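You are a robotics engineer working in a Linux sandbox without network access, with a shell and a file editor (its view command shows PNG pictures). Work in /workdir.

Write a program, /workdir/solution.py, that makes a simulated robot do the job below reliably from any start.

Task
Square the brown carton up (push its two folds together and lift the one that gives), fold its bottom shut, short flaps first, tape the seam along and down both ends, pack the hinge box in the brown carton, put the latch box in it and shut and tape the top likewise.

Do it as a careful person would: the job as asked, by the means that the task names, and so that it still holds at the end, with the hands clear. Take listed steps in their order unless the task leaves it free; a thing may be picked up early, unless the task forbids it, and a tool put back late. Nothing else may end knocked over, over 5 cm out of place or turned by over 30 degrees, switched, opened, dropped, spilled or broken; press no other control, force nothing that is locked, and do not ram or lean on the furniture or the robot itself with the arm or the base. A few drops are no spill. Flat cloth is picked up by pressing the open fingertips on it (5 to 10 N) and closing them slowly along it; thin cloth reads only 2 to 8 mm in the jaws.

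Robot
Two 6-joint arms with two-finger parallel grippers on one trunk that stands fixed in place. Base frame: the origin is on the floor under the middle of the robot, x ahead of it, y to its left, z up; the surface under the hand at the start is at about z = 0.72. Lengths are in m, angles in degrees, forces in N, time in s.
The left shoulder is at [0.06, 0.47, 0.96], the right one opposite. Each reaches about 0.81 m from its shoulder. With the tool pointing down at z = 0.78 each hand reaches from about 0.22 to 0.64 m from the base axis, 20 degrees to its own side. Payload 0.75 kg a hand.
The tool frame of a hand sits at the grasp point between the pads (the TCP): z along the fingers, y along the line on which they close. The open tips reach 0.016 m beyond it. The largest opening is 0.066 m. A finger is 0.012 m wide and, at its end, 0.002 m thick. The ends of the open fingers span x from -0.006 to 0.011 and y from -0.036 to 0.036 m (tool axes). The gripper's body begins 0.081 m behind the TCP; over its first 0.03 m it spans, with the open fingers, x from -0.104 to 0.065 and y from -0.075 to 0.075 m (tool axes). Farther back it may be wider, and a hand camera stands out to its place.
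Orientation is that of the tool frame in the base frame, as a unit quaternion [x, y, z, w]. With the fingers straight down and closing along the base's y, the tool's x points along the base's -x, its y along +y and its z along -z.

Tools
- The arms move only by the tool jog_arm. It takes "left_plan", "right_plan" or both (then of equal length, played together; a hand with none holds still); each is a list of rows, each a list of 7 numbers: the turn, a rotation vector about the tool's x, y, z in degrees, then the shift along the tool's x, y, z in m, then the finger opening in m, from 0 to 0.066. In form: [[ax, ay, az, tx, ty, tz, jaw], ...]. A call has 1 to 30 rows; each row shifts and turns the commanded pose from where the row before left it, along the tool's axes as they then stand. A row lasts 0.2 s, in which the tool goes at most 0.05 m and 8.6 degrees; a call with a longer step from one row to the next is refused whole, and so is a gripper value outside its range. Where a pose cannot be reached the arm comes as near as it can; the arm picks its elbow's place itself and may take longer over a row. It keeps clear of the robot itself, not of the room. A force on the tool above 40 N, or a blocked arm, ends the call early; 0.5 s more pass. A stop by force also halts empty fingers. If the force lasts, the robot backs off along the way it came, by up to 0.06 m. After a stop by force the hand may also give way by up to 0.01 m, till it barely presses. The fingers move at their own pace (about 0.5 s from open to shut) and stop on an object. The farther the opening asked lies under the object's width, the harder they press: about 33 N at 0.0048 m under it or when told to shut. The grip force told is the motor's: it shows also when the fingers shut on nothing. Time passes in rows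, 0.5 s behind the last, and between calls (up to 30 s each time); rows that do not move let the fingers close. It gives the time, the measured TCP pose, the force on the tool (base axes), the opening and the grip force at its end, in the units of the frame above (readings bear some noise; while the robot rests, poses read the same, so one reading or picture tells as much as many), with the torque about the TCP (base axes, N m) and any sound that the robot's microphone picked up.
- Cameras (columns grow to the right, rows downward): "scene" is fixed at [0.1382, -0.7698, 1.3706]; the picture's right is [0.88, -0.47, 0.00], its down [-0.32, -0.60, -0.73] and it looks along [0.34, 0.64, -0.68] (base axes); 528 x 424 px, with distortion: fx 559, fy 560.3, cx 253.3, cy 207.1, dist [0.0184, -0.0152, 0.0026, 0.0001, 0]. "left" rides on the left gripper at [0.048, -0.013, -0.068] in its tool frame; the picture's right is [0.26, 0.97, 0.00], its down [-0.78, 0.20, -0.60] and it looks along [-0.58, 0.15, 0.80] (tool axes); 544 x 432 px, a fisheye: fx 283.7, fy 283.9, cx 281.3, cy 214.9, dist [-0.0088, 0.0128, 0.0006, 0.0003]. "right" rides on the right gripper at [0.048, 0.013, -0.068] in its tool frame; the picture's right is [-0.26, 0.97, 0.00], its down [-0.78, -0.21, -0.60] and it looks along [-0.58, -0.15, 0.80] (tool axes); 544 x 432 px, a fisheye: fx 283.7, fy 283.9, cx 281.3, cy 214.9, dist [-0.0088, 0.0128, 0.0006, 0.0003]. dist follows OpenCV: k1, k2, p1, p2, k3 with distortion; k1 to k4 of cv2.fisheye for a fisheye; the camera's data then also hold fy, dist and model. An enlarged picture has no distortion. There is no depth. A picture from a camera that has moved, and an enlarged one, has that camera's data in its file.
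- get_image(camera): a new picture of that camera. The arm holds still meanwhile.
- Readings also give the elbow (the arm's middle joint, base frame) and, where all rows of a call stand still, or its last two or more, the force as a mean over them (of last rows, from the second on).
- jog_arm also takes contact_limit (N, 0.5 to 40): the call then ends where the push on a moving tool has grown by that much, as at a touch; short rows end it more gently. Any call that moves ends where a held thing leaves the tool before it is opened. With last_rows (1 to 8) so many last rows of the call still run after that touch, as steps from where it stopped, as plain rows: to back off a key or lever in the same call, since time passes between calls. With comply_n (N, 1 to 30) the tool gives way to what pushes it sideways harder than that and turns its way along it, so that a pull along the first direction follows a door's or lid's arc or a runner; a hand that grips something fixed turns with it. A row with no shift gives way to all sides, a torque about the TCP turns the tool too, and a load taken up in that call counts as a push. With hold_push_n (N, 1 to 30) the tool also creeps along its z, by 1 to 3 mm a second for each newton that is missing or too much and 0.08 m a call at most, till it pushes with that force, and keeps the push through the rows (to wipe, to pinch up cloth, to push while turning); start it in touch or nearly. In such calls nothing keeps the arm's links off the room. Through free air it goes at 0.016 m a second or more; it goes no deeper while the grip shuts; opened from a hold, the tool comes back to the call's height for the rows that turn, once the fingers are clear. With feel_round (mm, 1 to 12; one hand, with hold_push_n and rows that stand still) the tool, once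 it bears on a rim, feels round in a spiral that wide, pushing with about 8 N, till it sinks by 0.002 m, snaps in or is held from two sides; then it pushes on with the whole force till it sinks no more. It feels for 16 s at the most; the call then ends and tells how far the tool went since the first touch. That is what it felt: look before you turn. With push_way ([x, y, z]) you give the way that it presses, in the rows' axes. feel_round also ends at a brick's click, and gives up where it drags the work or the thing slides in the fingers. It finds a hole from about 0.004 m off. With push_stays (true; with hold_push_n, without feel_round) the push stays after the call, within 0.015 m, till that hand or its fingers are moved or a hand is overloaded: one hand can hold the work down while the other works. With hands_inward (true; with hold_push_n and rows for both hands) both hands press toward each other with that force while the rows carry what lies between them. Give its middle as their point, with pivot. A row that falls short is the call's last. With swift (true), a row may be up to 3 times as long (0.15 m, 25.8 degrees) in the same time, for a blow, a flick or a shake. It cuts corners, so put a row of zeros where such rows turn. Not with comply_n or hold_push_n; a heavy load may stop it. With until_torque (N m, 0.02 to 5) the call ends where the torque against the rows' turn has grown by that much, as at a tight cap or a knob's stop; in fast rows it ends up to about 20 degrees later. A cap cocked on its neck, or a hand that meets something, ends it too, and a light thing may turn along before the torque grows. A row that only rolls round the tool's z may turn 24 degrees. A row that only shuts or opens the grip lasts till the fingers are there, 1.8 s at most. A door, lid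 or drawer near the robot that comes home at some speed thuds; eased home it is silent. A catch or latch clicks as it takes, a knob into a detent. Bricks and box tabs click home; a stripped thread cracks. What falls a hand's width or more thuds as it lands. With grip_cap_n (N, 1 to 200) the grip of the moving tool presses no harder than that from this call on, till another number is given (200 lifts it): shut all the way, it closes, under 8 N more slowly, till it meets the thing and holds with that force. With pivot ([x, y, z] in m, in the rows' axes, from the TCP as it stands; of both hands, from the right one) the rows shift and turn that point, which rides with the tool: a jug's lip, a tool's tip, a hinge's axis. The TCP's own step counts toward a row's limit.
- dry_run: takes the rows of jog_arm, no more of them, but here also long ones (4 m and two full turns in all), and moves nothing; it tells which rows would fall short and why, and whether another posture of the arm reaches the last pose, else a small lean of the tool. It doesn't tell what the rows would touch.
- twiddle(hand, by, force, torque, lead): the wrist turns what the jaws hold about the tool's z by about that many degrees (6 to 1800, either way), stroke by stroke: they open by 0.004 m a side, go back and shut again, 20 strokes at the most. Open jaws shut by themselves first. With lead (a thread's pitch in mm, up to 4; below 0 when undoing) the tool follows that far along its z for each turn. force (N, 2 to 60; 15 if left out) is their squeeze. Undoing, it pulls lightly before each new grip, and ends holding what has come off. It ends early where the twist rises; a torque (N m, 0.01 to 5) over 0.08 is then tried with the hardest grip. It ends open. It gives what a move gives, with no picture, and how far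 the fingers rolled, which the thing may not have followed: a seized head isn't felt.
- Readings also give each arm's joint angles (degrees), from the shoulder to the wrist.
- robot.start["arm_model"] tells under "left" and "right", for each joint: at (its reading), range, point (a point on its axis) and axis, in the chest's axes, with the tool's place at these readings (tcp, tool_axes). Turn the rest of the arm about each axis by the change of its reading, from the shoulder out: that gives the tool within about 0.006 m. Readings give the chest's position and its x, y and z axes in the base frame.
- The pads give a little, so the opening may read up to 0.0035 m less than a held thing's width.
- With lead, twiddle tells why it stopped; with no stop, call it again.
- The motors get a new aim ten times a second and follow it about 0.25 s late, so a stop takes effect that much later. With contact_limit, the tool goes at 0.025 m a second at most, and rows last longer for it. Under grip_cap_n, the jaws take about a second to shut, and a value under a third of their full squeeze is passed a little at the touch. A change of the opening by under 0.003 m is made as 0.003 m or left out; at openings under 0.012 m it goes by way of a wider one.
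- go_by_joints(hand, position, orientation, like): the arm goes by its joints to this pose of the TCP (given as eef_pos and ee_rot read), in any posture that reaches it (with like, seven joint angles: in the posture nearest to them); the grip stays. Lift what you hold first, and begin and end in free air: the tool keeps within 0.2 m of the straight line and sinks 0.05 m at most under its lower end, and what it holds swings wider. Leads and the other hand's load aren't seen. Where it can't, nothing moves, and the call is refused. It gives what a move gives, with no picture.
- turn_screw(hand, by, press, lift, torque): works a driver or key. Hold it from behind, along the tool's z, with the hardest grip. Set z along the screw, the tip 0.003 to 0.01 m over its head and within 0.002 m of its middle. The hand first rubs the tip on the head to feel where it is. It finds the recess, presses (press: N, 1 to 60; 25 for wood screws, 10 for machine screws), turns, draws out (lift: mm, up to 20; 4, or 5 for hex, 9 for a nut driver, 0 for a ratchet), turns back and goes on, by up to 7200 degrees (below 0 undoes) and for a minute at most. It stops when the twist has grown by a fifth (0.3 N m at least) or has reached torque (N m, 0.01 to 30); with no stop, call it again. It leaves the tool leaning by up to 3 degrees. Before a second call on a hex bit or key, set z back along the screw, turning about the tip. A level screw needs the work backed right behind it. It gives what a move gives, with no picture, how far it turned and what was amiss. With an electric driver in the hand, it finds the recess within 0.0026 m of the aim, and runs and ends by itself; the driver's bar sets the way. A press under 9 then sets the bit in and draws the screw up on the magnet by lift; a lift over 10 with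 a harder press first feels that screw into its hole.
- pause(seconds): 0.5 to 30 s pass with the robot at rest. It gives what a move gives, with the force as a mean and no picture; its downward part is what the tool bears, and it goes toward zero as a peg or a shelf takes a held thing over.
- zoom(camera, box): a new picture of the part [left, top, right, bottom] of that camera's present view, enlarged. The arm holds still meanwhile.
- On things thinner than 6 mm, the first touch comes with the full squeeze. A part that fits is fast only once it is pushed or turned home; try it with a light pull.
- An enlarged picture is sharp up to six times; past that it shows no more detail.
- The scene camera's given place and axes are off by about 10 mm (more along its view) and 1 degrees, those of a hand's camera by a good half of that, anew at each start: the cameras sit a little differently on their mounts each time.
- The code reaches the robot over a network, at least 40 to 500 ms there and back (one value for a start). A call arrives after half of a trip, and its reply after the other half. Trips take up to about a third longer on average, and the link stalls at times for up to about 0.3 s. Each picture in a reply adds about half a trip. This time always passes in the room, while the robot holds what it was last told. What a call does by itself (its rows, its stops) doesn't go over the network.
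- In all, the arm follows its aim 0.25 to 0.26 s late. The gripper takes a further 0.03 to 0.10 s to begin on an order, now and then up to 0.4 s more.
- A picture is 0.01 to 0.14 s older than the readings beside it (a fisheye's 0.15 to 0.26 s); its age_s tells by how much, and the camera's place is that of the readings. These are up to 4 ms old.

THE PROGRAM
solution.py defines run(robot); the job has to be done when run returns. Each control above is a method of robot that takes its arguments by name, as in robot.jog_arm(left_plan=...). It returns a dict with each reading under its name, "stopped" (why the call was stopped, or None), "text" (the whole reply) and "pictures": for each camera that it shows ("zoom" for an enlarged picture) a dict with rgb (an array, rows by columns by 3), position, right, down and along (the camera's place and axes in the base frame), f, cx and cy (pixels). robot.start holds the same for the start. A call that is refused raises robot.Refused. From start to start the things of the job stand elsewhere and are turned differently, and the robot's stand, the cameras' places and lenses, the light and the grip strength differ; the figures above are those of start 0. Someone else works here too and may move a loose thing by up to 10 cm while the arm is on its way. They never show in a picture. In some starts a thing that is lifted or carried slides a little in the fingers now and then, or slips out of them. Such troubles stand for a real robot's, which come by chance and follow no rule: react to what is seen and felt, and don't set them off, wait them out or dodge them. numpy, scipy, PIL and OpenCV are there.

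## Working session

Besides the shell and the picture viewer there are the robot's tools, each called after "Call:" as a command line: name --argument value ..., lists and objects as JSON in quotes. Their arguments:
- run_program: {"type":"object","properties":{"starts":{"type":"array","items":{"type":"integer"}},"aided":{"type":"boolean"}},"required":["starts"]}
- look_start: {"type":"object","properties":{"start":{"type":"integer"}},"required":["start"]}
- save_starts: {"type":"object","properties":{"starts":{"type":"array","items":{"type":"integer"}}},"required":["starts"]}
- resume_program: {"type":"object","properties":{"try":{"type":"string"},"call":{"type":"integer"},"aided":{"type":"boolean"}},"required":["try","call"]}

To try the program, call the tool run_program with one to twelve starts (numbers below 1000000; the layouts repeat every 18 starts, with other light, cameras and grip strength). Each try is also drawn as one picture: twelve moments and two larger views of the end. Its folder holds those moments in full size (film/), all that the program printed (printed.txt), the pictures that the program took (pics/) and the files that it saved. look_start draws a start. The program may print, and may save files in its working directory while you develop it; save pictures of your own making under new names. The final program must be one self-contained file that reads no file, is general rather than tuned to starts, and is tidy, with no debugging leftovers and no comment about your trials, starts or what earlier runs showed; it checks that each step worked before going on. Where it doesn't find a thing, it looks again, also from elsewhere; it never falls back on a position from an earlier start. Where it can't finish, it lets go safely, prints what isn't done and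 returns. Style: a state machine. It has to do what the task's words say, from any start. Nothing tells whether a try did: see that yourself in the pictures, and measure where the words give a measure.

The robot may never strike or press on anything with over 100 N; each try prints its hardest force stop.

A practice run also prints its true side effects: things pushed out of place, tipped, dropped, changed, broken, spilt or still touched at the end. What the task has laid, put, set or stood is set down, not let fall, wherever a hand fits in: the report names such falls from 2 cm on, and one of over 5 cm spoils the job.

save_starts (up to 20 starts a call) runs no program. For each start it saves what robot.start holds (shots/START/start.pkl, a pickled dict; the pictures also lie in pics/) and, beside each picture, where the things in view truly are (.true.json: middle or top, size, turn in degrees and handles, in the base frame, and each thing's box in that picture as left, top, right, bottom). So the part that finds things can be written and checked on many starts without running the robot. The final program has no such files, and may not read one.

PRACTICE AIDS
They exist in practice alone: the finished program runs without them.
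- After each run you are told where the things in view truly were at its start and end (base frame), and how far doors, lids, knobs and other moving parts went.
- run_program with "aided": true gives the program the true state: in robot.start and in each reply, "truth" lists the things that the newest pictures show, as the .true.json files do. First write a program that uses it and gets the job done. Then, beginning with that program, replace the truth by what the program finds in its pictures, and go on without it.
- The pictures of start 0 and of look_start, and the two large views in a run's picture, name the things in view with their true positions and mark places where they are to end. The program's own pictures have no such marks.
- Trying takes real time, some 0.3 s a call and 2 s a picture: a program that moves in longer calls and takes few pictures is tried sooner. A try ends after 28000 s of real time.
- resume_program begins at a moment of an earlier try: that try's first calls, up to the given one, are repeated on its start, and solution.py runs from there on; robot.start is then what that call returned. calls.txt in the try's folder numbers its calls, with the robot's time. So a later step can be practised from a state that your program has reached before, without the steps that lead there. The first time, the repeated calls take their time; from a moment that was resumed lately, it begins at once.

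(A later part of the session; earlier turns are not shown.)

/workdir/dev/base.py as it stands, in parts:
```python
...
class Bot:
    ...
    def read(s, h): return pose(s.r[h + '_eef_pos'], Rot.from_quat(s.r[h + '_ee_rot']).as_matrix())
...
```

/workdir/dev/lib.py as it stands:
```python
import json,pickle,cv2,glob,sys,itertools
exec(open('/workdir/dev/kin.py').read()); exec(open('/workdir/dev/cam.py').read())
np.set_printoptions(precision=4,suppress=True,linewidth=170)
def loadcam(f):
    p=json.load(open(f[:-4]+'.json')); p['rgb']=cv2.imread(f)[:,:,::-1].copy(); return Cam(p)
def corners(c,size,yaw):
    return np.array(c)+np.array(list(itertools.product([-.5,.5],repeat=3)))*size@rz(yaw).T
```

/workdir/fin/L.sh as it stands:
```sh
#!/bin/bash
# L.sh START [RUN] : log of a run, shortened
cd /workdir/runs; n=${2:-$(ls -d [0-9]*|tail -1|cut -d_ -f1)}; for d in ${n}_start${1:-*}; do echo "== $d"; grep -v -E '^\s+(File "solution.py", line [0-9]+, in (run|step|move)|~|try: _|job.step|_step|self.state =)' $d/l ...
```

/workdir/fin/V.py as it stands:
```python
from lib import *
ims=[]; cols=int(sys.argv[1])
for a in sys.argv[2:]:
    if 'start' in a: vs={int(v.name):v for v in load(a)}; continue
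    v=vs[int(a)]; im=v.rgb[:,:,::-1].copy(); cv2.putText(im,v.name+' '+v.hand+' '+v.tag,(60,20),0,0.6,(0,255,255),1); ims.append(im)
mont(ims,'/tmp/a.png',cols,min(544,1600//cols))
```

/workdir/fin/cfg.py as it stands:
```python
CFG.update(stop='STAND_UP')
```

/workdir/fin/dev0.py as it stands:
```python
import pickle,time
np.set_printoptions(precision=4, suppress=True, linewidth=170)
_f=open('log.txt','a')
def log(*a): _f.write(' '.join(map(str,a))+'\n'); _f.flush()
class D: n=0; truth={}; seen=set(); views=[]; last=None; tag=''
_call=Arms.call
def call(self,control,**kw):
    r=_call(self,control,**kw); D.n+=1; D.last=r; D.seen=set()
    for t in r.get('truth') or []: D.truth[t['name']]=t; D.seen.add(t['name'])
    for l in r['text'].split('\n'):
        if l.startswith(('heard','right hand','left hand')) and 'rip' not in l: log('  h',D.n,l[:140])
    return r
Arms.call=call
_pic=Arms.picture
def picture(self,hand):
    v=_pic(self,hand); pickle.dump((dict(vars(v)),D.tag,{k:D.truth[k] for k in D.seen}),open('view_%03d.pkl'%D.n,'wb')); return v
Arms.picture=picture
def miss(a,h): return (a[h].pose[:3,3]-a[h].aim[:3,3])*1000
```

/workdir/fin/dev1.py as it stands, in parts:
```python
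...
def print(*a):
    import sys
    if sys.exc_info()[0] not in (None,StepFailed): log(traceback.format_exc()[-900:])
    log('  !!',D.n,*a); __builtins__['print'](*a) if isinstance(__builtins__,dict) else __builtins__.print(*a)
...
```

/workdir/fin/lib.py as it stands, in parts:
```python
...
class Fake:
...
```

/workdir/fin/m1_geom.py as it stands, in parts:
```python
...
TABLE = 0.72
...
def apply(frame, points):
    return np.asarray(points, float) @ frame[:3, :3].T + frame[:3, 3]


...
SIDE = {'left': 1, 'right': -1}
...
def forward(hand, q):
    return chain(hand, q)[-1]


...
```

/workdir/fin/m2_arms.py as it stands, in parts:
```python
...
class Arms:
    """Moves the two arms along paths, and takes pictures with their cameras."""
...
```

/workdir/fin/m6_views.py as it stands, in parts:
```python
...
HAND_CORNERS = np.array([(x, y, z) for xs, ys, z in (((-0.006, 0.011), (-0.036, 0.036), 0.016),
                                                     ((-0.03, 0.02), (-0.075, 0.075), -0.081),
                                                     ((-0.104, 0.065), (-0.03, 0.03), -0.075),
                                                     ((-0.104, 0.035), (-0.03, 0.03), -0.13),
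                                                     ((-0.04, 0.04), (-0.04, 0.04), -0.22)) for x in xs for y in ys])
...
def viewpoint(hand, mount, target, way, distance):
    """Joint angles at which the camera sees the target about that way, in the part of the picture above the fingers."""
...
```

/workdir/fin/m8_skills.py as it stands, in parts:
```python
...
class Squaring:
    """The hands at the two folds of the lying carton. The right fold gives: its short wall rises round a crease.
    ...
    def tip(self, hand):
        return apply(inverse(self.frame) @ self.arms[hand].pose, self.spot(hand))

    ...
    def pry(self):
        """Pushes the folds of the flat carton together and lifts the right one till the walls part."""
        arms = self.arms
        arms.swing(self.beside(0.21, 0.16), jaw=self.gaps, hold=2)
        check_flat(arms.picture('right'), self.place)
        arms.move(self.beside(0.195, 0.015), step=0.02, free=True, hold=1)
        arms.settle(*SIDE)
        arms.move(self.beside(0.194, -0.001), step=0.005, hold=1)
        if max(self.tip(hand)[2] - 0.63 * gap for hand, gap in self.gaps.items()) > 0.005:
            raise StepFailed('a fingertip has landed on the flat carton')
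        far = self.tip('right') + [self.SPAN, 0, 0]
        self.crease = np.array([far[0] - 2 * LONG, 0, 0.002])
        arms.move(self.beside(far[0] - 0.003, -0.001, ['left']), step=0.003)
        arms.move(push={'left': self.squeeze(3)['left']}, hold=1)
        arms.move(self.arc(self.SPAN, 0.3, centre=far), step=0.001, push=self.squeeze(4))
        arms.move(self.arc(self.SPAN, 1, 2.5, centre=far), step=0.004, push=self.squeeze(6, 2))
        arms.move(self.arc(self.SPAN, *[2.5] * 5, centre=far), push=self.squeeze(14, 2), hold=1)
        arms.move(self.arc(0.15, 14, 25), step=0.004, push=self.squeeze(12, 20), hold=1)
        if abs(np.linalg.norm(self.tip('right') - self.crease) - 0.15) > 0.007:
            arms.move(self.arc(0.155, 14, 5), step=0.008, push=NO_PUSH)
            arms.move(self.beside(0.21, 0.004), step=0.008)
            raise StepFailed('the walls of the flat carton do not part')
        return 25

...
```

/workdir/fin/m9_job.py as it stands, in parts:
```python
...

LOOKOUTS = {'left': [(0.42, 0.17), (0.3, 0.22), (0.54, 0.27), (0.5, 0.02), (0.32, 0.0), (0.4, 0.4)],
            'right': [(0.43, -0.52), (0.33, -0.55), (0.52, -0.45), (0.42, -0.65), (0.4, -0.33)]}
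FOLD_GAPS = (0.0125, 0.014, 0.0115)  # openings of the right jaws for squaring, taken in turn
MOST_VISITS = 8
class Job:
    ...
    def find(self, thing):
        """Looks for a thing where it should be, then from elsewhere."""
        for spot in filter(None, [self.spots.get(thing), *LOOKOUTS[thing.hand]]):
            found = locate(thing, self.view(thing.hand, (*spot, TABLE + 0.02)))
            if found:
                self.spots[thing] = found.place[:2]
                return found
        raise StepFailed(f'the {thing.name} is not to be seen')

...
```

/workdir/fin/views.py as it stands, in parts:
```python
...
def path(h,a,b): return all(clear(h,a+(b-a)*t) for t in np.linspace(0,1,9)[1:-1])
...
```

```bash
cd /workdir/fin; ./L.sh; for s in 2 5; do grep -E "pry|drag_flat|bend" ../runs/076_start$s/moves.txt | tr -s ' ' | cut -c1-200; done
```

```text
== 076_start2
[0] CALIBRATE/bottom t=
24 flat [ 0.4549 -0.1334 117.7175] [3.9 2.4 0.7]
[24] PARK_BOXES/bottom t=58.6
26 locate hinge box None true [ 0.287 0.151 -121.282] z 0.734 tilt 0
28 locate hinge box [ 0.287 0.152 59.173] err 0.1 0.5 0.5
30 locate latch box [ 0.489 0.176 63.385] err -1.2 -0.8 0.7
32 again 0.98 1.00 err -0.1 0.5 0.5
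35 again 0.84 1.00 err 0.3 0.7 -0.3
37 held latch box [ 4 0 13] tilt 0 gap 0.0444
[47] PARK_BOXES/bottom t=97.2
49 locate hinge box [ 0.288 0.152 58.94 ] err 0.3 0.8 0.2
51 locate latch box [ 0.538 0.3 -89.446] err -0.3 0.3 -0.2
53 again 1.00 1.00 err 0.3 1.2 0.0
56 again 1.00 1.00 err 0.3 1.3 0.0
58 held hinge box [1 1 9] tilt 0 gap 0.0476
[68] PARK_BOXES/bottom t=135.3
70 locate hinge box [ 0.297 0.33 -0.087] err 0.5 1.4 -0.8
72 locate latch box [ 0.539 0.3 -89.364] err 0.4 0.3 -0.1
[73] FETCH_FLAT/bottom t=147.3
75 flat [ 0.455 -0.134 117.646] expected [ 0.455 -0.133 117.718] err 0.1 -0.2 -0.1
77 check flat [100 100]
[83] FETCH_FLAT/bottom t=168.8
85 flat [ 0.415 -0.037 90.369] expected [ 0.41 -0.03 90. ] err -0.3 0.1 -0.3
[86] READY_GUN/bottom t=174.5
88 locate tape gun [ 0.506 -0.397 3.914] err -2.3 -0.4 0.2
90 again 0.77 1.00 err -1.1 0.6 0.5
93 again 0.72 1.00 err -1.4 0.5 0.1
95 held red tape gun [-45 18 5] tilt 0 gap 0.0216
[98] READY_GUN/bottom t=200.0
100 locate tape gun [ 0.425 -0.55 8.756] err -3.1 0.7 0.0
[100] RECALIBRATE/bottom t=
131 flat [ 0.415 -0.0367 90.5422] [2. 2.3 0.5]
[131] SQUARE/bottom t=279.9
133 check flat [82 82]
[149] SQUARE/bottom t=330.1
152 carton x 0.4176 y 0.0287 h 90.2 z 0.079 sh 88.4 S 0 0 L 0 0 q 0.96 err 0.3 0.4 h -0.4 sh -0 F 0 0 -0 0
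[152] STAND_UP/bottom t=
== 076_start5
[0] CALIBRATE/bottom t=
24 flat [ 0.3688 -0.212 89.8256] [-1.2 -2. -0.2]
[24] PARK_BOXES/bottom t=52.9
26 locate hinge box None true [ 0.294 0.054 -35.174] z 0.734 tilt 0
28 locate hinge box None true [ 0.294 0.054 -35.174] z 0.734 tilt 0
30 locate hinge box None true [ 0.294 0.054 -35.174] z 0.734 tilt 0
32 locate hinge box None true [ 0.294 0.054 -35.174] z 0.734 tilt 0
34 locate hinge box [ 0.295 0.055 -35.044] err 1.0 0.8 0.1
36 locate latch box [ 0.286 0.202 53.635] err 1.4 1.1 -0.2
38 again 1.00 1.00 err 0.6 -0.6 -0.5
41 again 0.98 1.00 err 0.3 -0.7 -0.6
43 held latch box [ 3 0 14] tilt 0 gap 0.0444
[53] PARK_BOXES/bottom t=97.2
55 locate hinge box [ 0.294 0.055 -34.978] err 0.0 0.7 0.2
57 locate latch box [ 0.298 0.332 -0.536] err -0.2 0.9 -0.4
59 again 1.00 1.00 err -0.6 0.1 0.4
62 again 1.00 1.00 err -1.0 0.3 0.2
64 held hinge box [ 1 0 14] tilt 0 gap 0.0475
[74] PARK_BOXES/bottom t=128.2
76 locate hinge box [0.541 0.301 0.058] err -0.3 0.2 0.2
78 locate latch box [ 0.298 0.333 -0.141] err -0.6 1.3 0.0
[79] FETCH_FLAT/bottom t=135.7
81 flat [ 0.368 -0.213 89.843] expected [ 0.369 -0.212 89.826] err -0.5 -0.6 0.0
83 check flat [91 91]
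[89] FETCH_FLAT/bottom t=155.8
91 flat [ 0.41 -0.04 93.708] expected [ 0.41 -0.03 90. ] err -0.6 -1.1 -0.1
[92] READY_GUN/bottom t=160.8
94 locate tape gun [ 0.402 -0.557 10.457] err 0.3 0.6 0.6
96 again 0.74 1.00 err -0.3 1.1 0.7
99 again 0.70 1.00 err -0.7 0.7 0.1
101 held red tape gun [-43 17 3] tilt 0 gap 0.0218
[104] READY_GUN/bottom t=178.6
106 locate tape gun [ 0.429 -0.549 8.467] err -1.2 0.9 0.6
[106] RECALIBRATE/bottom t=
137 flat [ 0.4106 -0.0383 93.793 ] [-0.6 -1.5 -0.2]
[137] SQUARE/bottom t=249.7
139 check flat [75 75]
[155] SQUARE/bottom t=295.6
158 carton x 0.4115 y 0.0234 h 93.4 z 0.079 sh 87.8 S 0 0 L 0 0 q 0.95 err 0.4 0.0 h -0.3 sh -0 F 0 -0 0 -0
[158] STAND_UP/bottom t=
76 drag_flat:1171 l tip [ 0.4091 -0.046 0.8502] miss [ 0.5 -0.9 -1.9] F [-11. 18. 0.] gap 0.0658 | r tip [ 0.5022 -0.2236 0.8518] miss [ 0.8 -1.4 -2.6] F [-15. -6. -0.] gap 0.0660
78 drag_flat:1173 l tip [ 0.406 -0.0436 0.7418] miss [-2.7 1.5 -2.3] F [ 2. -4. 4.] gap 0.0658 | r tip [ 0.5015 -0.22 0.7478] miss [0.1 2.2 1.4] F [4. 2. 5.] gap 0.0660
79 drag_flat:1174 l tip [ 0.4061 -0.0427 0.7309] miss [-2.5 2.3 -1.2] F [-9. 12. 12.] gap 0.0658 | r tip [ 0.4995 -0.2212 0.7338] miss [-2. 1. -0.6] F [-15. -5. 16.] gap 0.0658
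80 drag_flat:1175 l tip [0.4121 0.07 0.732 ] miss [ 2.1 -0. -0.1] F [ 11. -10. -4.] gap 0.0655 | r tip [ 0.4165 -0.1384 0.7335] miss [ 6.5 -8.4 -0.9] F [11. 2. 4.] gap 0.0658
81 drag_flat:1176 l tip [0.4115 0.0719 0.7377] miss [1.5 1.9 0.6] F [ 10. -11. -8.] gap 0.0658 | r tip [ 0.411 -0.1339 0.7387] miss [ 1. -3.9 -0.7] F [ 4. 2. -6.] gap 0.0660
82 drag_flat:1177 l tip [0.412 0.073 0.8498] miss [ 2. 3. -2.4] F [ 0. 1. -7.] gap 0.0658 | r tip [ 0.4114 -0.1332 0.8545] miss [ 1.4 -3.2 0.1] F [-1. -2. -6.] gap 0.0660
132 pry:1217 l tip [0.4118 0.1735 0.8778] miss [-1.2 0.2 -2.2] F [-9. 5. 2.] gap 0.0000 | r tip [ 0.419 -0.2536 0.8813] miss [ 1.9 -2. -2.7] F [ 2. -0. 5.] gap 0.0126
134 pry:1219 l tip [0.4137 0.1627 0.7373] miss [0.5 4.4 2.3] F [-6. 4. 6.] gap 0.0000 | r tip [ 0.4163 -0.235 0.7401] miss [-0.5 1.5 1.1] F [-7. -3. 5.] gap 0.0126
135 pry:1220 l tip [0.4141 0.1569 0.736 ] miss [ 0.9 -1.4 1. ] F [-7. 5. 5.] gap 0.0000 | r tip [ 0.4173 -0.2352 0.7397] miss [0.4 1.4 0.7] F [-1. -1. 4.] gap 0.0126
136 pry:1221 l tip [0.4137 0.1555 0.7193] miss [ 0.5 -1.8 0.3] F [-8. 5. 9.] gap 0.0000 | r tip [ 0.4169 -0.236 0.7249] miss [ 0. -0.4 1.9] F [-10. -6. 11.] gap 0.0124
137 pry:1226 l tip [0.4193 0.1403 0.7194] miss [6. 3.5 0.4] F [-8. 11. 9.] gap 0.0000
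138 pry:1227 l tip [0.4204 0.1391 0.7196] miss [7.1 2.2 0.6] F [-8. 14. 10.] gap 0.0000
139 pry:1228 l tip [0.4205 0.1386 0.7195] miss [7.2 1.7 0.5] F [-2. 9. 6.] gap 0.0000 | r tip [ 0.419 -0.2375 0.7267] miss [ 2.1 -1.5 -0.1] F [ 5. -4. -7.] gap 0.0115
140 pry:1229 l tip [0.4203 0.1378 0.7195] miss [7. 0.9 0.5] F [-4. 11. 3.] gap 0.0000 | r tip [ 0.4187 -0.2375 0.7431] miss [ 1.8 -1.9 2. ] F [ 8. -4. -9.] gap 0.0115
141 pry:1230 l tip [0.4204 0.1371 0.7197] miss [7.1 0.2 0.7] F [-6. 16. 5.] gap 0.0000 | r tip [ 0.4176 -0.2368 0.744 ] miss [ 0.7 -1.1 2.9] F [ 5. -11. -6.] gap 0.0108
142 pry:1231 l tip [0.4207 0.1366 0.7196] miss [ 7.4 -0.3 0.6] F [-1. 13. 5.] gap 0.0000 | r tip [ 0.4185 -0.2261 0.7809] miss [ 1.7 -5.2 -0.6] F [ -3. -14. -3.] gap 0.0110
143 bend:1249 l tip [0.4209 0.1369 0.7194] miss [ 7.6 -0. 0.4] F [ 2. 8. 10.] gap 0.0000 | r tip [ 0.4231 -0.2125 0.8047] miss [ 6.5 -7.1 2.3] F [ -2. -10. -3.] gap 0.0117
144 bend:1250 r tip [ 0.4171 -0.0994 0.8682] miss [ 1.5 -1.6 3.7] F [-8. -8. 5.] gap 0.0129
145 bend:1251 l tip [0.4128 0.1725 0.8772] miss [-0.2 -0.8 -2.8] F [-1. -1. -7.] gap 0.0000
146 bend:1252 r tip [0.4184 0.0232 0.8263] miss [ 3.9 -0. 7.3] F [ -8. -13. 9.] gap 0.0129
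148 bend:1254 r tip [ 0.4164 -0.0845 0.8691] miss [ 0.9 0.4 -1. ] F [10. 8. -5.] gap 0.0126
149 bend:1255 r tip [ 0.4127 -0.1178 0.9639] miss [-3. 0.1 -1.3] F [-2. 1. -6.] gap 0.0126
82 drag_flat:1171 l tip [ 0.369 -0.1113 0.8466] miss [ 0.5 1.3 -7.6] F [-9. 16. 2.] gap 0.0656 | r tip [ 0.3693 -0.3119 0.8545] miss [1.4 0.6 0.1] F [-5. -2. 3.] gap 0.0660
84 drag_flat:1173 l tip [ 0.3664 -0.1113 0.7421] miss [-2.1 1.3 -4.1] F [-11. 17. 5.] gap 0.0656 | r tip [ 0.3667 -0.3111 0.747 ] miss [-1.3 1.4 0.6] F [2. 0. 5.] gap 0.0660
85 drag_flat:1174 l tip [ 0.3695 -0.1145 0.7334] miss [ 1. -1.9 -0.8] F [-6. 7. 8.] gap 0.0660 | r tip [ 0.3649 -0.314 0.7325] miss [-3.1 -1.4 -1.9] F [-1. -2. 12.] gap 0.0656
86 drag_flat:1175 l tip [0.4111 0.0682 0.7366] miss [ 1.1 -1.8 2.4] F [ 3. -6. -3.] gap 0.0656 | r tip [ 0.4144 -0.139 0.7311] miss [ 4.4 -9. -3.3] F [ -7. -12. 13.] gap 0.0660
87 drag_flat:1176 l tip [0.4116 0.0696 0.7413] miss [ 1.6 -0.4 2.1] F [ 4. -3. -8.] gap 0.0656 | r tip [ 0.4115 -0.1324 0.7387] miss [ 1.5 -2.4 -0.7] F [ 2. 2. -6.] gap 0.0660
88 drag_flat:1177 l tip [0.4116 0.071 0.8561] miss [1.6 1. 1.9] F [-1. 1. -6.] gap 0.0656 | r tip [ 0.4098 -0.1329 0.854 ] miss [-0.2 -2.9 -0.4] F [-0. 1. -5.] gap 0.0660
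138 pry:1217 l tip [0.395 0.1715 0.8778] miss [-1.7 0.2 -2.2] F [3. 1. 5.] gap 0.0000 | r tip [ 0.4255 -0.253 0.8853] miss [ 0.6 -0.3 1.4] F [-5. -2. 2.] gap 0.0123
140 pry:1219 l tip [0.3984 0.1572 0.7341] miss [ 0.7 0.9 -0.9] F [-7. 5. 7.] gap 0.0000 | r tip [ 0.4241 -0.2373 0.7405] miss [0.3 0.5 1.6] F [-3. -1. 5.] gap 0.0123
141 pry:1220 l tip [0.4 0.1551 0.7355] miss [ 2.2 -1.2 0.5] F [ 4. -0. 1.] gap 0.0000 | r tip [ 0.4238 -0.2374 0.7387] miss [-0. 0.4 -0.3] F [-3. -2. 4.] gap 0.0123
142 pry:1221 l tip [0.3975 0.1551 0.7192] miss [-0.2 -0.2 0.2] F [-8. 5. 8.] gap 0.0000 | r tip [ 0.4229 -0.2365 0.7244] miss [-0.8 0.3 1.4] F [-14. -8. 16.] gap 0.0119
143 pry:1226 l tip [0.4012 0.139 0.719 ] miss [2.1 3.3 0. ] F [-8. 9. 9.] gap 0.0000
144 pry:1227 l tip [0.4013 0.1388 0.7189] miss [ 2.2 3.1 -0.1] F [-8. 12. 8.] gap 0.0000
145 pry:1228 l tip [0.4026 0.1381 0.7191] miss [3.5 2.5 0.1] F [-4. 9. 6.] gap 0.0000 | r tip [ 0.4233 -0.2366 0.7245] miss [ 0.4 -0.1 -1.8] F [ 9. -4. -9.] gap 0.0114
146 pry:1229 l tip [0.4028 0.1377 0.719 ] miss [ 3.7 2.1 -0. ] F [-4. 10. 4.] gap 0.0000 | r tip [ 0.4225 -0.2362 0.7395] miss [-0.4 -0.1 -1. ] F [ 8. -4. -9.] gap 0.0114
147 pry:1230 l tip [0.4035 0.1375 0.7192] miss [4.4 1.9 0.2] F [-6. 15. 3.] gap 0.0000 | r tip [ 0.4225 -0.2361 0.7407] miss [-0.4 -0. 0.1] F [ 8. -9. -8.] gap 0.0110
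148 pry:1231 l tip [0.4038 0.1367 0.7193] miss [4.7 1. 0.3] F [ 0. 13. 2.] gap 0.0000 | r tip [ 0.4233 -0.2255 0.779 ] miss [ 0.5 -4.1 -2.5] F [ 7. -11. -5.] gap 0.0112
149 bend:1249 l tip [0.4044 0.1376 0.719 ] miss [ 5.3 1.9 -0. ] F [-4. 7. 8.] gap 0.0000 | r tip [ 0.4249 -0.2118 0.8025] miss [ 3.2 -5.9 0.1] F [ 0. -8. -4.] gap 0.0117
150 bend:1250 r tip [ 0.4167 -0.0997 0.8678] miss [ 2.1 -1.1 3.3] F [-8. -7. 8.] gap 0.0128
151 bend:1251 l tip [0.3951 0.1723 0.88 ] miss [-1.6 1. 0. ] F [-2. 1. -7.] gap 0.0000
152 bend:1252 r tip [0.4088 0.0223 0.8261] miss [2.2 0.1 7.1] F [ -8. -11. 11.] gap 0.0125
154 bend:1254 r tip [ 0.4128 -0.0858 0.8687] miss [-0.9 -0. -1.4] F [10. 8. -3.] gap 0.0123
155 bend:1255 r tip [ 0.4161 -0.1186 0.9628] miss [ 0.2 0.1 -2.5] F [ 0. 1. -6.] gap 0.0123
```

```bash
cd /workdir/fin; export OMP_NUM_THREADS=1 OPENBLAS_NUM_THREADS=1; python3 V.py 3 076_start5 26 28 30 32 34 62
```

```text
(no output)
```

View /tmp/a.png

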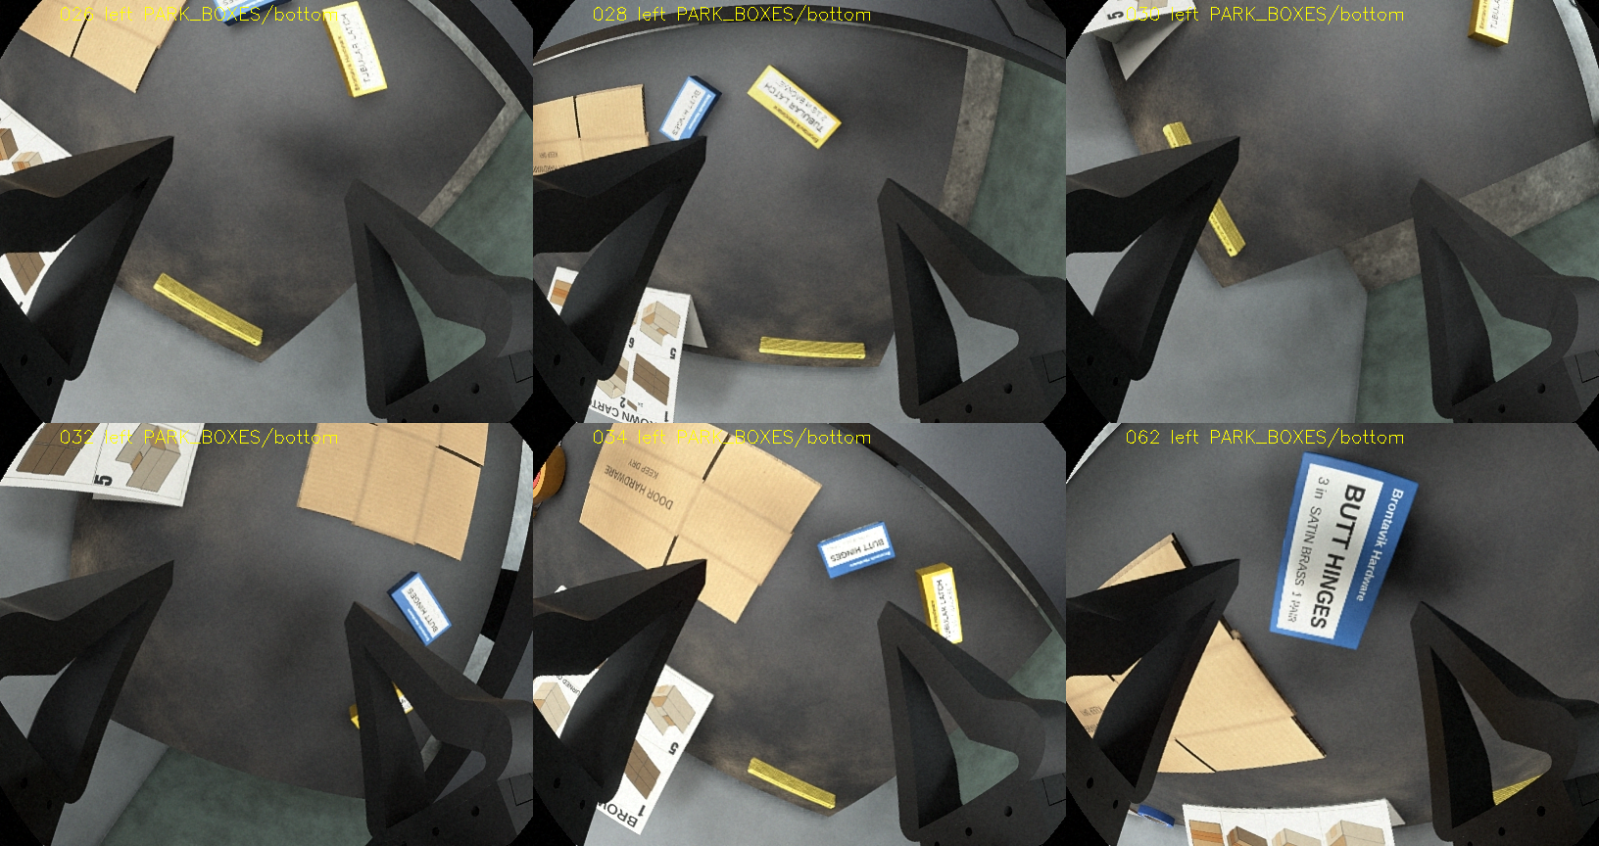

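```bash
cd /workdir/fin; export OMP_NUM_THREADS=1 OPENBLAS_NUM_THREADS=1; cat > ed.py <<'EOF'
def sub(f,a,b):
    s=open(f).read(); assert s.count(a)==1,(f,a,s.count(a)); open(f,'w').write(s.replace(a,b))
def cut(f,a,b,new):
    s=open(f).read(); i=s.index(a); j=s.index(b,i) if b else len(s); open(f,'w').write(s[:i]+new+s[j:])
EOF
python3 - <<'EOF'
from ed import *
f='m9_job.py'
cut(f,'LOOKOUTS =','FOLD_GAPS',"""LOOKOUTS = {'left': list(itertools.product((0.42, 0.3, 0.54), (0.14, 0.02, 0.27, -0.09, 0.39))),
            'right': list(itertools.product((0.43, 0.31, 0.55), (-0.52, -0.38, -0.66)))}
""")
sub(f,'''        """Looks for a thing where it should be, then from elsewhere."""
        for spot in filter(None, [self.spots.get(thing), *LOOKOUTS[thing.hand]]):
''','''        """Looks for a thing where it should be, then farther and farther off."""
        first = self.spots.get(thing, LOOKOUTS[thing.hand][0])
        for spot in sorted({first, *LOOKOUTS[thing.hand]}, key=lambda spot: math.dist(spot, first)):
''')
sub('m8_skills.py',"if abs(np.linalg.norm(self.tip('right') - self.crease) - 0.15) > 0.007:","if np.linalg.norm(self.tip('right') - self.crease) < 0.144:")
sub('m8_skills.py',"'the walls of the flat carton do not part'","'a fingertip has slipped off its fold'")
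open('dev1.py','a').write('''
_pry=Squaring.pry
def pry(self):
    try: return _pry(self)
    finally: log(D.n,'  pry radius %.4f'%np.linalg.norm(self.tip('right')-self.crease),'shear',D.truth and D.truth['brown carton left wall']['now'])
Squaring.pry=pry
''')
EOF
cat > /tmp/t.py <<'EOF'
import sys; sys.path.insert(0,'/workdir/fin')
from lib import *
a=Arms(Fake(0))
for h in SIDE:
    for s in LOOKOUTS[h]:
        try:
            q=viewpoint(h,a[h].mount,(*s,TABLE+0.02),(0.15,0,-1),0.36); T=forward(h,q); print(h[0],s,'z%.2f x%.2f'%(apply(T,HAND_CORNERS)[:,2].min(),apply(T,HAND_CORNERS)[:,0].max()),end='; ')
        except StepFailed: print(h,s,'FAIL')
EOF
python3 /tmp/t.py; echo "CFG.update()" > cfg.py; ./mk.sh dev0.py dev1.py
```

```text
l (0.42, 0.14) z1.00 x0.52; l (0.42, 0.02) z1.00 x0.50; l (0.42, 0.27) z1.00 x0.53; l (0.42, -0.09) z0.98 x0.46; l (0.42, 0.39) z1.00 x0.53; l (0.3, 0.14) z1.00 x0.41; l (0.3, 0.02) z1.00 x0.41; l (0.3, 0.27) z1.00 x0.41; l (0.3, -0.09) z0.99 x0.33; l (0.3, 0.39) z1.00 x0.41; l (0.54, 0.14) z0.99 x0.58; l (0.54, 0.02) z0.98 x0.57; l (0.54, 0.27) z1.00 x0.60; l (0.54, -0.09) z0.97 x0.51; l (0.54, 0.39) z1.00 x0.60; r (0.43, -0.52) z1.00 x0.52; r (0.43, -0.38) z1.00 x0.53; r (0.43, -0.66) z1.00 x0.49; r (0.31, -0.52) z1.00 x0.41; r (0.31, -0.38) z1.00 x0.42; r (0.31, -0.66) z1.00 x0.38; r (0.55, -0.52) z1.00 x0.59; r (0.55, -0.38) z1.00 x0.61; r (0.55, -0.66) z0.99 x0.56; 
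```

Call:
run_program --starts '[3,4,6]' --aided true

```text
start 3: the program ran to its end; ended at 1407 s after 598 calls; force stops 0; side effects: none; picture: runs/077_start3/film.png
truly, at the start (base frame, m): brown carton middle [0.406, -0.204, 0.722], turned -82.0 degrees; hinge box middle [0.35, 0.049, 0.734], turned 33.0 degrees; brown carton inside top [0.367, -0.21, 0.798], turned -82.0 degrees; latch box middle [0.494, 0.136, 0.737], turned -133.0 degrees; brown carton back bottom flap middle [0.345, -0.365, 0.731], turned to 0.0 degrees (shut 90.0, open 0.0); brown carton back wall middle [0.428, -0.353, 0.731], turned to 178.0 degrees (shut 90.0, open 0.0); brown carton back top flap middle [0.511, -0.34, 0.731], turned to 0.0 degrees (shut 90.0, open 0.0); brown carton front bottom flap middle [0.323, -0.217, 0.722], turned to 0.0 degrees (shut 90.0, open 0.0); brown carton left bottom flap middle [0.322, -0.181, 0.728], turned to 0.0 degrees (shut 90.0, open 0.0); brown carton left wall middle [0.401, -0.17, 0.728], turned to 2.0 degrees (shut 90.0, open 0.0); brown carton front top flap middle [0.489, -0.192, 0.722], turned to 0.0 degrees (shut 90.0, open 0.0); brown carton left top flap middle [0.48, -0.158, 0.728], turned to 0.0 degrees (shut 90.0, open 0.0); red tape gun middle [0.422, -0.61, 0.749], turned -9.0 degrees; leaflet middle [0.702, -0.236, 0.853], turned -101.0 degrees
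truly, at the end (base frame, m): brown carton middle [0.31, -0.182, 0.841], turned -45.0 degrees; hinge box middle [0.303, 0.333, 0.734], turned 0.0 degrees; brown carton inside top [0.364, -0.127, 0.881], turned -45.0 degrees; latch box middle [0.541, 0.301, 0.737], turned -135.0 degrees; brown carton right bottom flap middle [0.418, -0.18, 0.883], turned to 90.0 degrees (shut 90.0, open 0.0); brown carton right wall middle [0.444, -0.207, 0.841], turned to 89.0 degrees (shut 90.0, open 0.0); brown carton front bottom flap middle [0.337, -0.155, 0.887], turned to 90.2 degrees (shut 90.0, open 0.0); brown carton right top flap middle [0.444, -0.207, 0.762], turned to 0.0 degrees (shut 90.0, open 0.0); brown carton back bottom flap middle [0.394, -0.102, 0.887], turned to 90.3 degrees (shut 90.0, open 0.0); brown carton front top flap middle [0.311, -0.181, 0.758], turned to 1.0 degrees (shut 90.0, open 0.0); red tape gun middle [0.418, -0.609, 0.749], turned -9.0 degrees; brown carton left bottom flap middle [0.313, -0.076, 0.883], turned to 90.0 degrees (shut 90.0, open 0.0); brown carton back wall middle [0.421, -0.075, 0.841], turned to 91.0 degrees (shut 90.0, open 0.0); brown carton left wall middle [0.286, -0.049, 0.841], turned to 89.0 degrees (shut 90.0, open 0.0); brown carton back top flap middle [0.42, -0.075, 0.758], turned to 0.4 degrees (shut 90.0, open 0.0); leaflet middle [0.702, -0.236, 0.853], turned -101.0 degrees
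truly, parts that move: brown carton back bottom flap turns from 90 (shut) to 0 (open) degrees: 0 at the start, -50 to 90.8 on the way, 90.3 at the end; brown carton back wall turns from 90 (shut) to 0 (open) degrees: 178 at the start, 45 to 178 on the way, 91 at the end; brown carton back top flap turns from 90 (shut) to 0 (open) degrees: 0 at the start, -3.2 to 3.6 on the way, 0.4 at the end; brown carton front bottom flap turns from 90 (shut) to 0 (open) degrees: 0 at the start, -40.9 to 90.7 on the way, 90.2 at the end; brown carton left bottom flap turns from 90 (shut) to 0 (open) degrees: 0 at the start, 0 to 144.2 on the way, 90 at the end; brown carton left wall turns from 90 (shut) to 0 (open) degrees: 2 at the start, 2 to 135 on the way, 89 at the end; brown carton front top flap turns from 90 (shut) to 0 (open) degrees: 0 at the start, -3.1 to 3.8 on the way, 1 at the end; brown carton left top flap turns from 90 (shut) to 0 (open) degrees: 0 at the start, 0 to 0 on the way, 0 at the end
Not done: taping the seam (at work on the bottom) and the steps after it.

start 4: the program ran to its end; ended at 1923 s after 863 calls; force stops 0; side effects: none; picture: runs/077_start4/film.png
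truly, at the start (base frame, m): brown carton middle [0.32, -0.135, 0.722], turned -90.0 degrees; hinge box middle [0.289, 0.209, 0.734], turned 125.0 degrees; brown carton inside top [0.28, -0.135, 0.798], turned -90.0 degrees; latch box middle [0.476, 0.156, 0.737], turned -110.0 degrees; brown carton left top flap middle [0.4, -0.1, 0.728], turned to 0.0 degrees (shut 90.0, open 0.0); brown carton left wall middle [0.32, -0.1, 0.728], turned to 2.0 degrees (shut 90.0, open 0.0); brown carton back top flap middle [0.404, -0.285, 0.731], turned to 0.0 degrees (shut 90.0, open 0.0); brown carton back wall middle [0.32, -0.285, 0.731], turned to 178.0 degrees (shut 90.0, open 0.0); brown carton front top flap middle [0.404, -0.135, 0.722], turned to 0.0 degrees (shut 90.0, open 0.0); brown carton back bottom flap middle [0.236, -0.285, 0.731], turned to 0.0 degrees (shut 90.0, open 0.0); brown carton left bottom flap middle [0.24, -0.1, 0.728], turned to 0.0 degrees (shut 90.0, open 0.0); brown carton front bottom flap middle [0.236, -0.135, 0.722], turned to 0.0 degrees (shut 90.0, open 0.0); leaflet middle [0.699, -0.21, 0.853], turned -90.0 degrees; folding rule middle [0.73, 0.26, 0.737], turned -92.0 degrees
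truly, at the end (base frame, m): brown carton middle [0.426, 0.033, 0.767], turned -91.0 degrees; hinge box middle [0.355, 0.032, 0.737], turned -1.0 degrees; brown carton inside top [0.35, 0.034, 0.728], turned -91.0 degrees; latch box middle [0.355, 0.032, 0.768], turned 179.0 degrees; red tape gun middle [0.354, -0.556, 0.749], turned 10.0 degrees; brown carton left top flap middle [0.352, 0.145, 0.847], turned to 0.1 degrees (shut 90.0, open 0.0); brown carton left wall middle [0.352, 0.145, 0.767], turned to 89.2 degrees (shut 90.0, open 0.0); brown carton right top flap middle [0.348, -0.079, 0.847], turned to 0.1 degrees (shut 90.0, open 0.0); brown carton right wall middle [0.348, -0.079, 0.767], turned to 89.2 degrees (shut 90.0, open 0.0); brown carton left bottom flap middle [0.351, 0.107, 0.725], turned to 89.7 degrees (shut 90.0, open 0.0); brown carton front top flap middle [0.453, 0.032, 0.841], turned to -43.0 degrees (shut 90.0, open 0.0); brown carton back top flap middle [0.246, 0.034, 0.841], turned to -43.9 degrees (shut 90.0, open 0.0); leaflet middle [0.699, -0.21, 0.853], turned -90.0 degrees
truly, parts that move: brown carton left top flap turns from 90 (shut) to 0 (open) degrees: 0 at the start, 0 to 0.2 on the way, 0.1 at the end; brown carton left wall turns from 90 (shut) to 0 (open) degrees: 2 at the start, 2 to 135 on the way, 89.2 at the end; brown carton back top flap turns from 90 (shut) to 0 (open) degrees: 0 at the start, -79 to 5.2 on the way, -43.9 at the end; brown carton back wall turns from 90 (shut) to 0 (open) degrees: 178 at the start, 45 to 178 on the way, 90.8 at the end; brown carton front top flap turns from 90 (shut) to 0 (open) degrees: 0 at the start, -77.3 to 3.3 on the way, -43 at the end; brown carton back bottom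 flap turns from 90 (shut) to 0 (open) degrees: 0 at the start, -50.2 to 90.7 on the way, 90 at the end; brown carton left bottom flap turns from 90 (shut) to 0 (open) degrees: 0 at the start, 0 to 144.5 on the way, 89.7 at the end; brown carton front bottom flap turns from 90 (shut) to 0 (open) degrees: 0 at the start, -40.3 to 90.7 on the way, 90 at the end
While packing the boxes: the latch box is not to be seen.
While packing the boxes: the latch box is not to be seen.
While packing the boxes: the latch box is not to be seen.
While packing the boxes: the latch box is not to be seen.
While packing the boxes: the latch box is not to be seen.
While packing the boxes: the latch box is not to be seen.
Not done: packing the boxes (at work on the top) and the steps after it.

start 6: the program ran to its end; ended at 1514 s after 600 calls; force stops 0; side effects: none; picture: runs/077_start6/film.png
truly, at the start (base frame, m): brown carton middle [0.42, -0.185, 0.722], turned -90.0 degrees; hinge box middle [0.41, 0.122, 0.734], turned 110.0 degrees; brown carton inside top [0.38, -0.185, 0.798], turned -90.0 degrees; latch box middle [0.557, 0.009, 0.737], turned 130.0 degrees; brown carton back wall middle [0.42, -0.335, 0.731], turned to 178.0 degrees (shut 90.0, open 0.0); brown carton right wall middle [0.42, -0.37, 0.724], turned to 2.0 degrees (shut 90.0, open 0.0); brown carton back bottom flap middle [0.336, -0.335, 0.731], turned to 0.0 degrees (shut 90.0, open 0.0); brown carton back top flap middle [0.504, -0.335, 0.731], turned to 0.0 degrees (shut 90.0, open 0.0); brown carton right bottom flap middle [0.34, -0.37, 0.724], turned to -0.0 degrees (shut 90.0, open 0.0); brown carton right top flap middle [0.5, -0.37, 0.724], turned to -0.0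 degrees (shut 90.0, open 0.0); brown carton left wall middle [0.42, -0.15, 0.728], turned to 2.0 degrees (shut 90.0, open 0.0); brown carton front bottom flap middle [0.336, -0.185, 0.722], turned to 0.0 degrees (shut 90.0, open 0.0); brown carton front top flap middle [0.504, -0.185, 0.722], turned to 0.0 degrees (shut 90.0, open 0.0); brown carton left bottom flap middle [0.34, -0.15, 0.728], turned to 0.0 degrees (shut 90.0, open 0.0); brown carton left top flap middle [0.5, -0.15, 0.728], turned to 0.0 degrees (shut 90.0, open 0.0); red tape gun middle [0.454, -0.606, 0.749], turned 10.0 degrees
truly, at the end (base frame, m): brown carton middle [0.303, -0.181, 0.841], turned -48.0 degrees; hinge box middle [0.541, 0.301, 0.734], turned 136.0 degrees; brown carton inside top [0.36, -0.129, 0.881], turned -48.0 degrees; latch box middle [0.304, 0.331, 0.737], turned 0.0 degrees; brown carton right bottom flap middle [0.41, -0.185, 0.883], turned to 90.0 degrees (shut 90.0, open 0.0); brown carton right wall middle [0.436, -0.213, 0.841], turned to 89.1 degrees (shut 90.0, open 0.0); brown carton front bottom flap middle [0.331, -0.155, 0.887], turned to 90.1 degrees (shut 90.0, open 0.0); brown carton right top flap middle [0.435, -0.213, 0.762], turned to -0.0 degrees (shut 90.0, open 0.0); brown carton back bottom flap middle [0.39, -0.105, 0.887], turned to 90.3 degrees (shut 90.0, open 0.0); brown carton front top flap middle [0.303, -0.18, 0.758], turned to 1.2 degrees (shut 90.0, open 0.0); red tape gun middle [0.453, -0.604, 0.749], turned 11.0 degrees; brown carton left bottom flap middle [0.311, -0.076, 0.883], turned to 90.0 degrees (shut 90.0, open 0.0); brown carton back wall middle [0.419, -0.08, 0.841], turned to 90.9 degrees (shut 90.0, open 0.0);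 brown carton left wall middle [0.286, -0.047, 0.841], turned to 89.1 degrees (shut 90.0, open 0.0); brown carton left top flap middle [0.286, -0.047, 0.762], turned to 0.0 degrees (shut 90.0, open 0.0)
truly, parts that move: brown carton back wall turns from 90 (shut) to 0 (open) degrees: 178 at the start, 45 to 178 on the way, 90.9 at the end; brown carton right wall turns from 90 (shut) to 0 (open) degrees: 2 at the start, 2 to 135 on the way, 89.1 at the end; brown carton back bottom flap turns from 90 (shut) to 0 (open) degrees: 0 at the start, -49.2 to 90.8 on the way, 90.3 at the end; brown carton back top flap turns from 90 (shut) to 0 (open) degrees: 0 at the start, -1.9 to 3.8 on the way, 0.5 at the end; brown carton right bottom flap turns from 90 (shut) to 0 (open) degrees: -0 at the start, -0 to 144.1 on the way, 90 at the end; brown carton right top flap turns from 90 (shut) to 0 (open) degrees: -0 at the start, -0 to -0 on the way, -0 at the end; brown carton left wall turns from 90 (shut) to 0 (open) degrees: 2 at the start, 2 to 135 on the way, 89.1 at the end; brown carton front bottom flap turns from 90 (shut) to 0 (open) degrees: 0 at the start, -40.7 to 90.8 on the way, 90.1 at the end
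Not done: taping the seam (at work on the bottom) and the steps after it.
```

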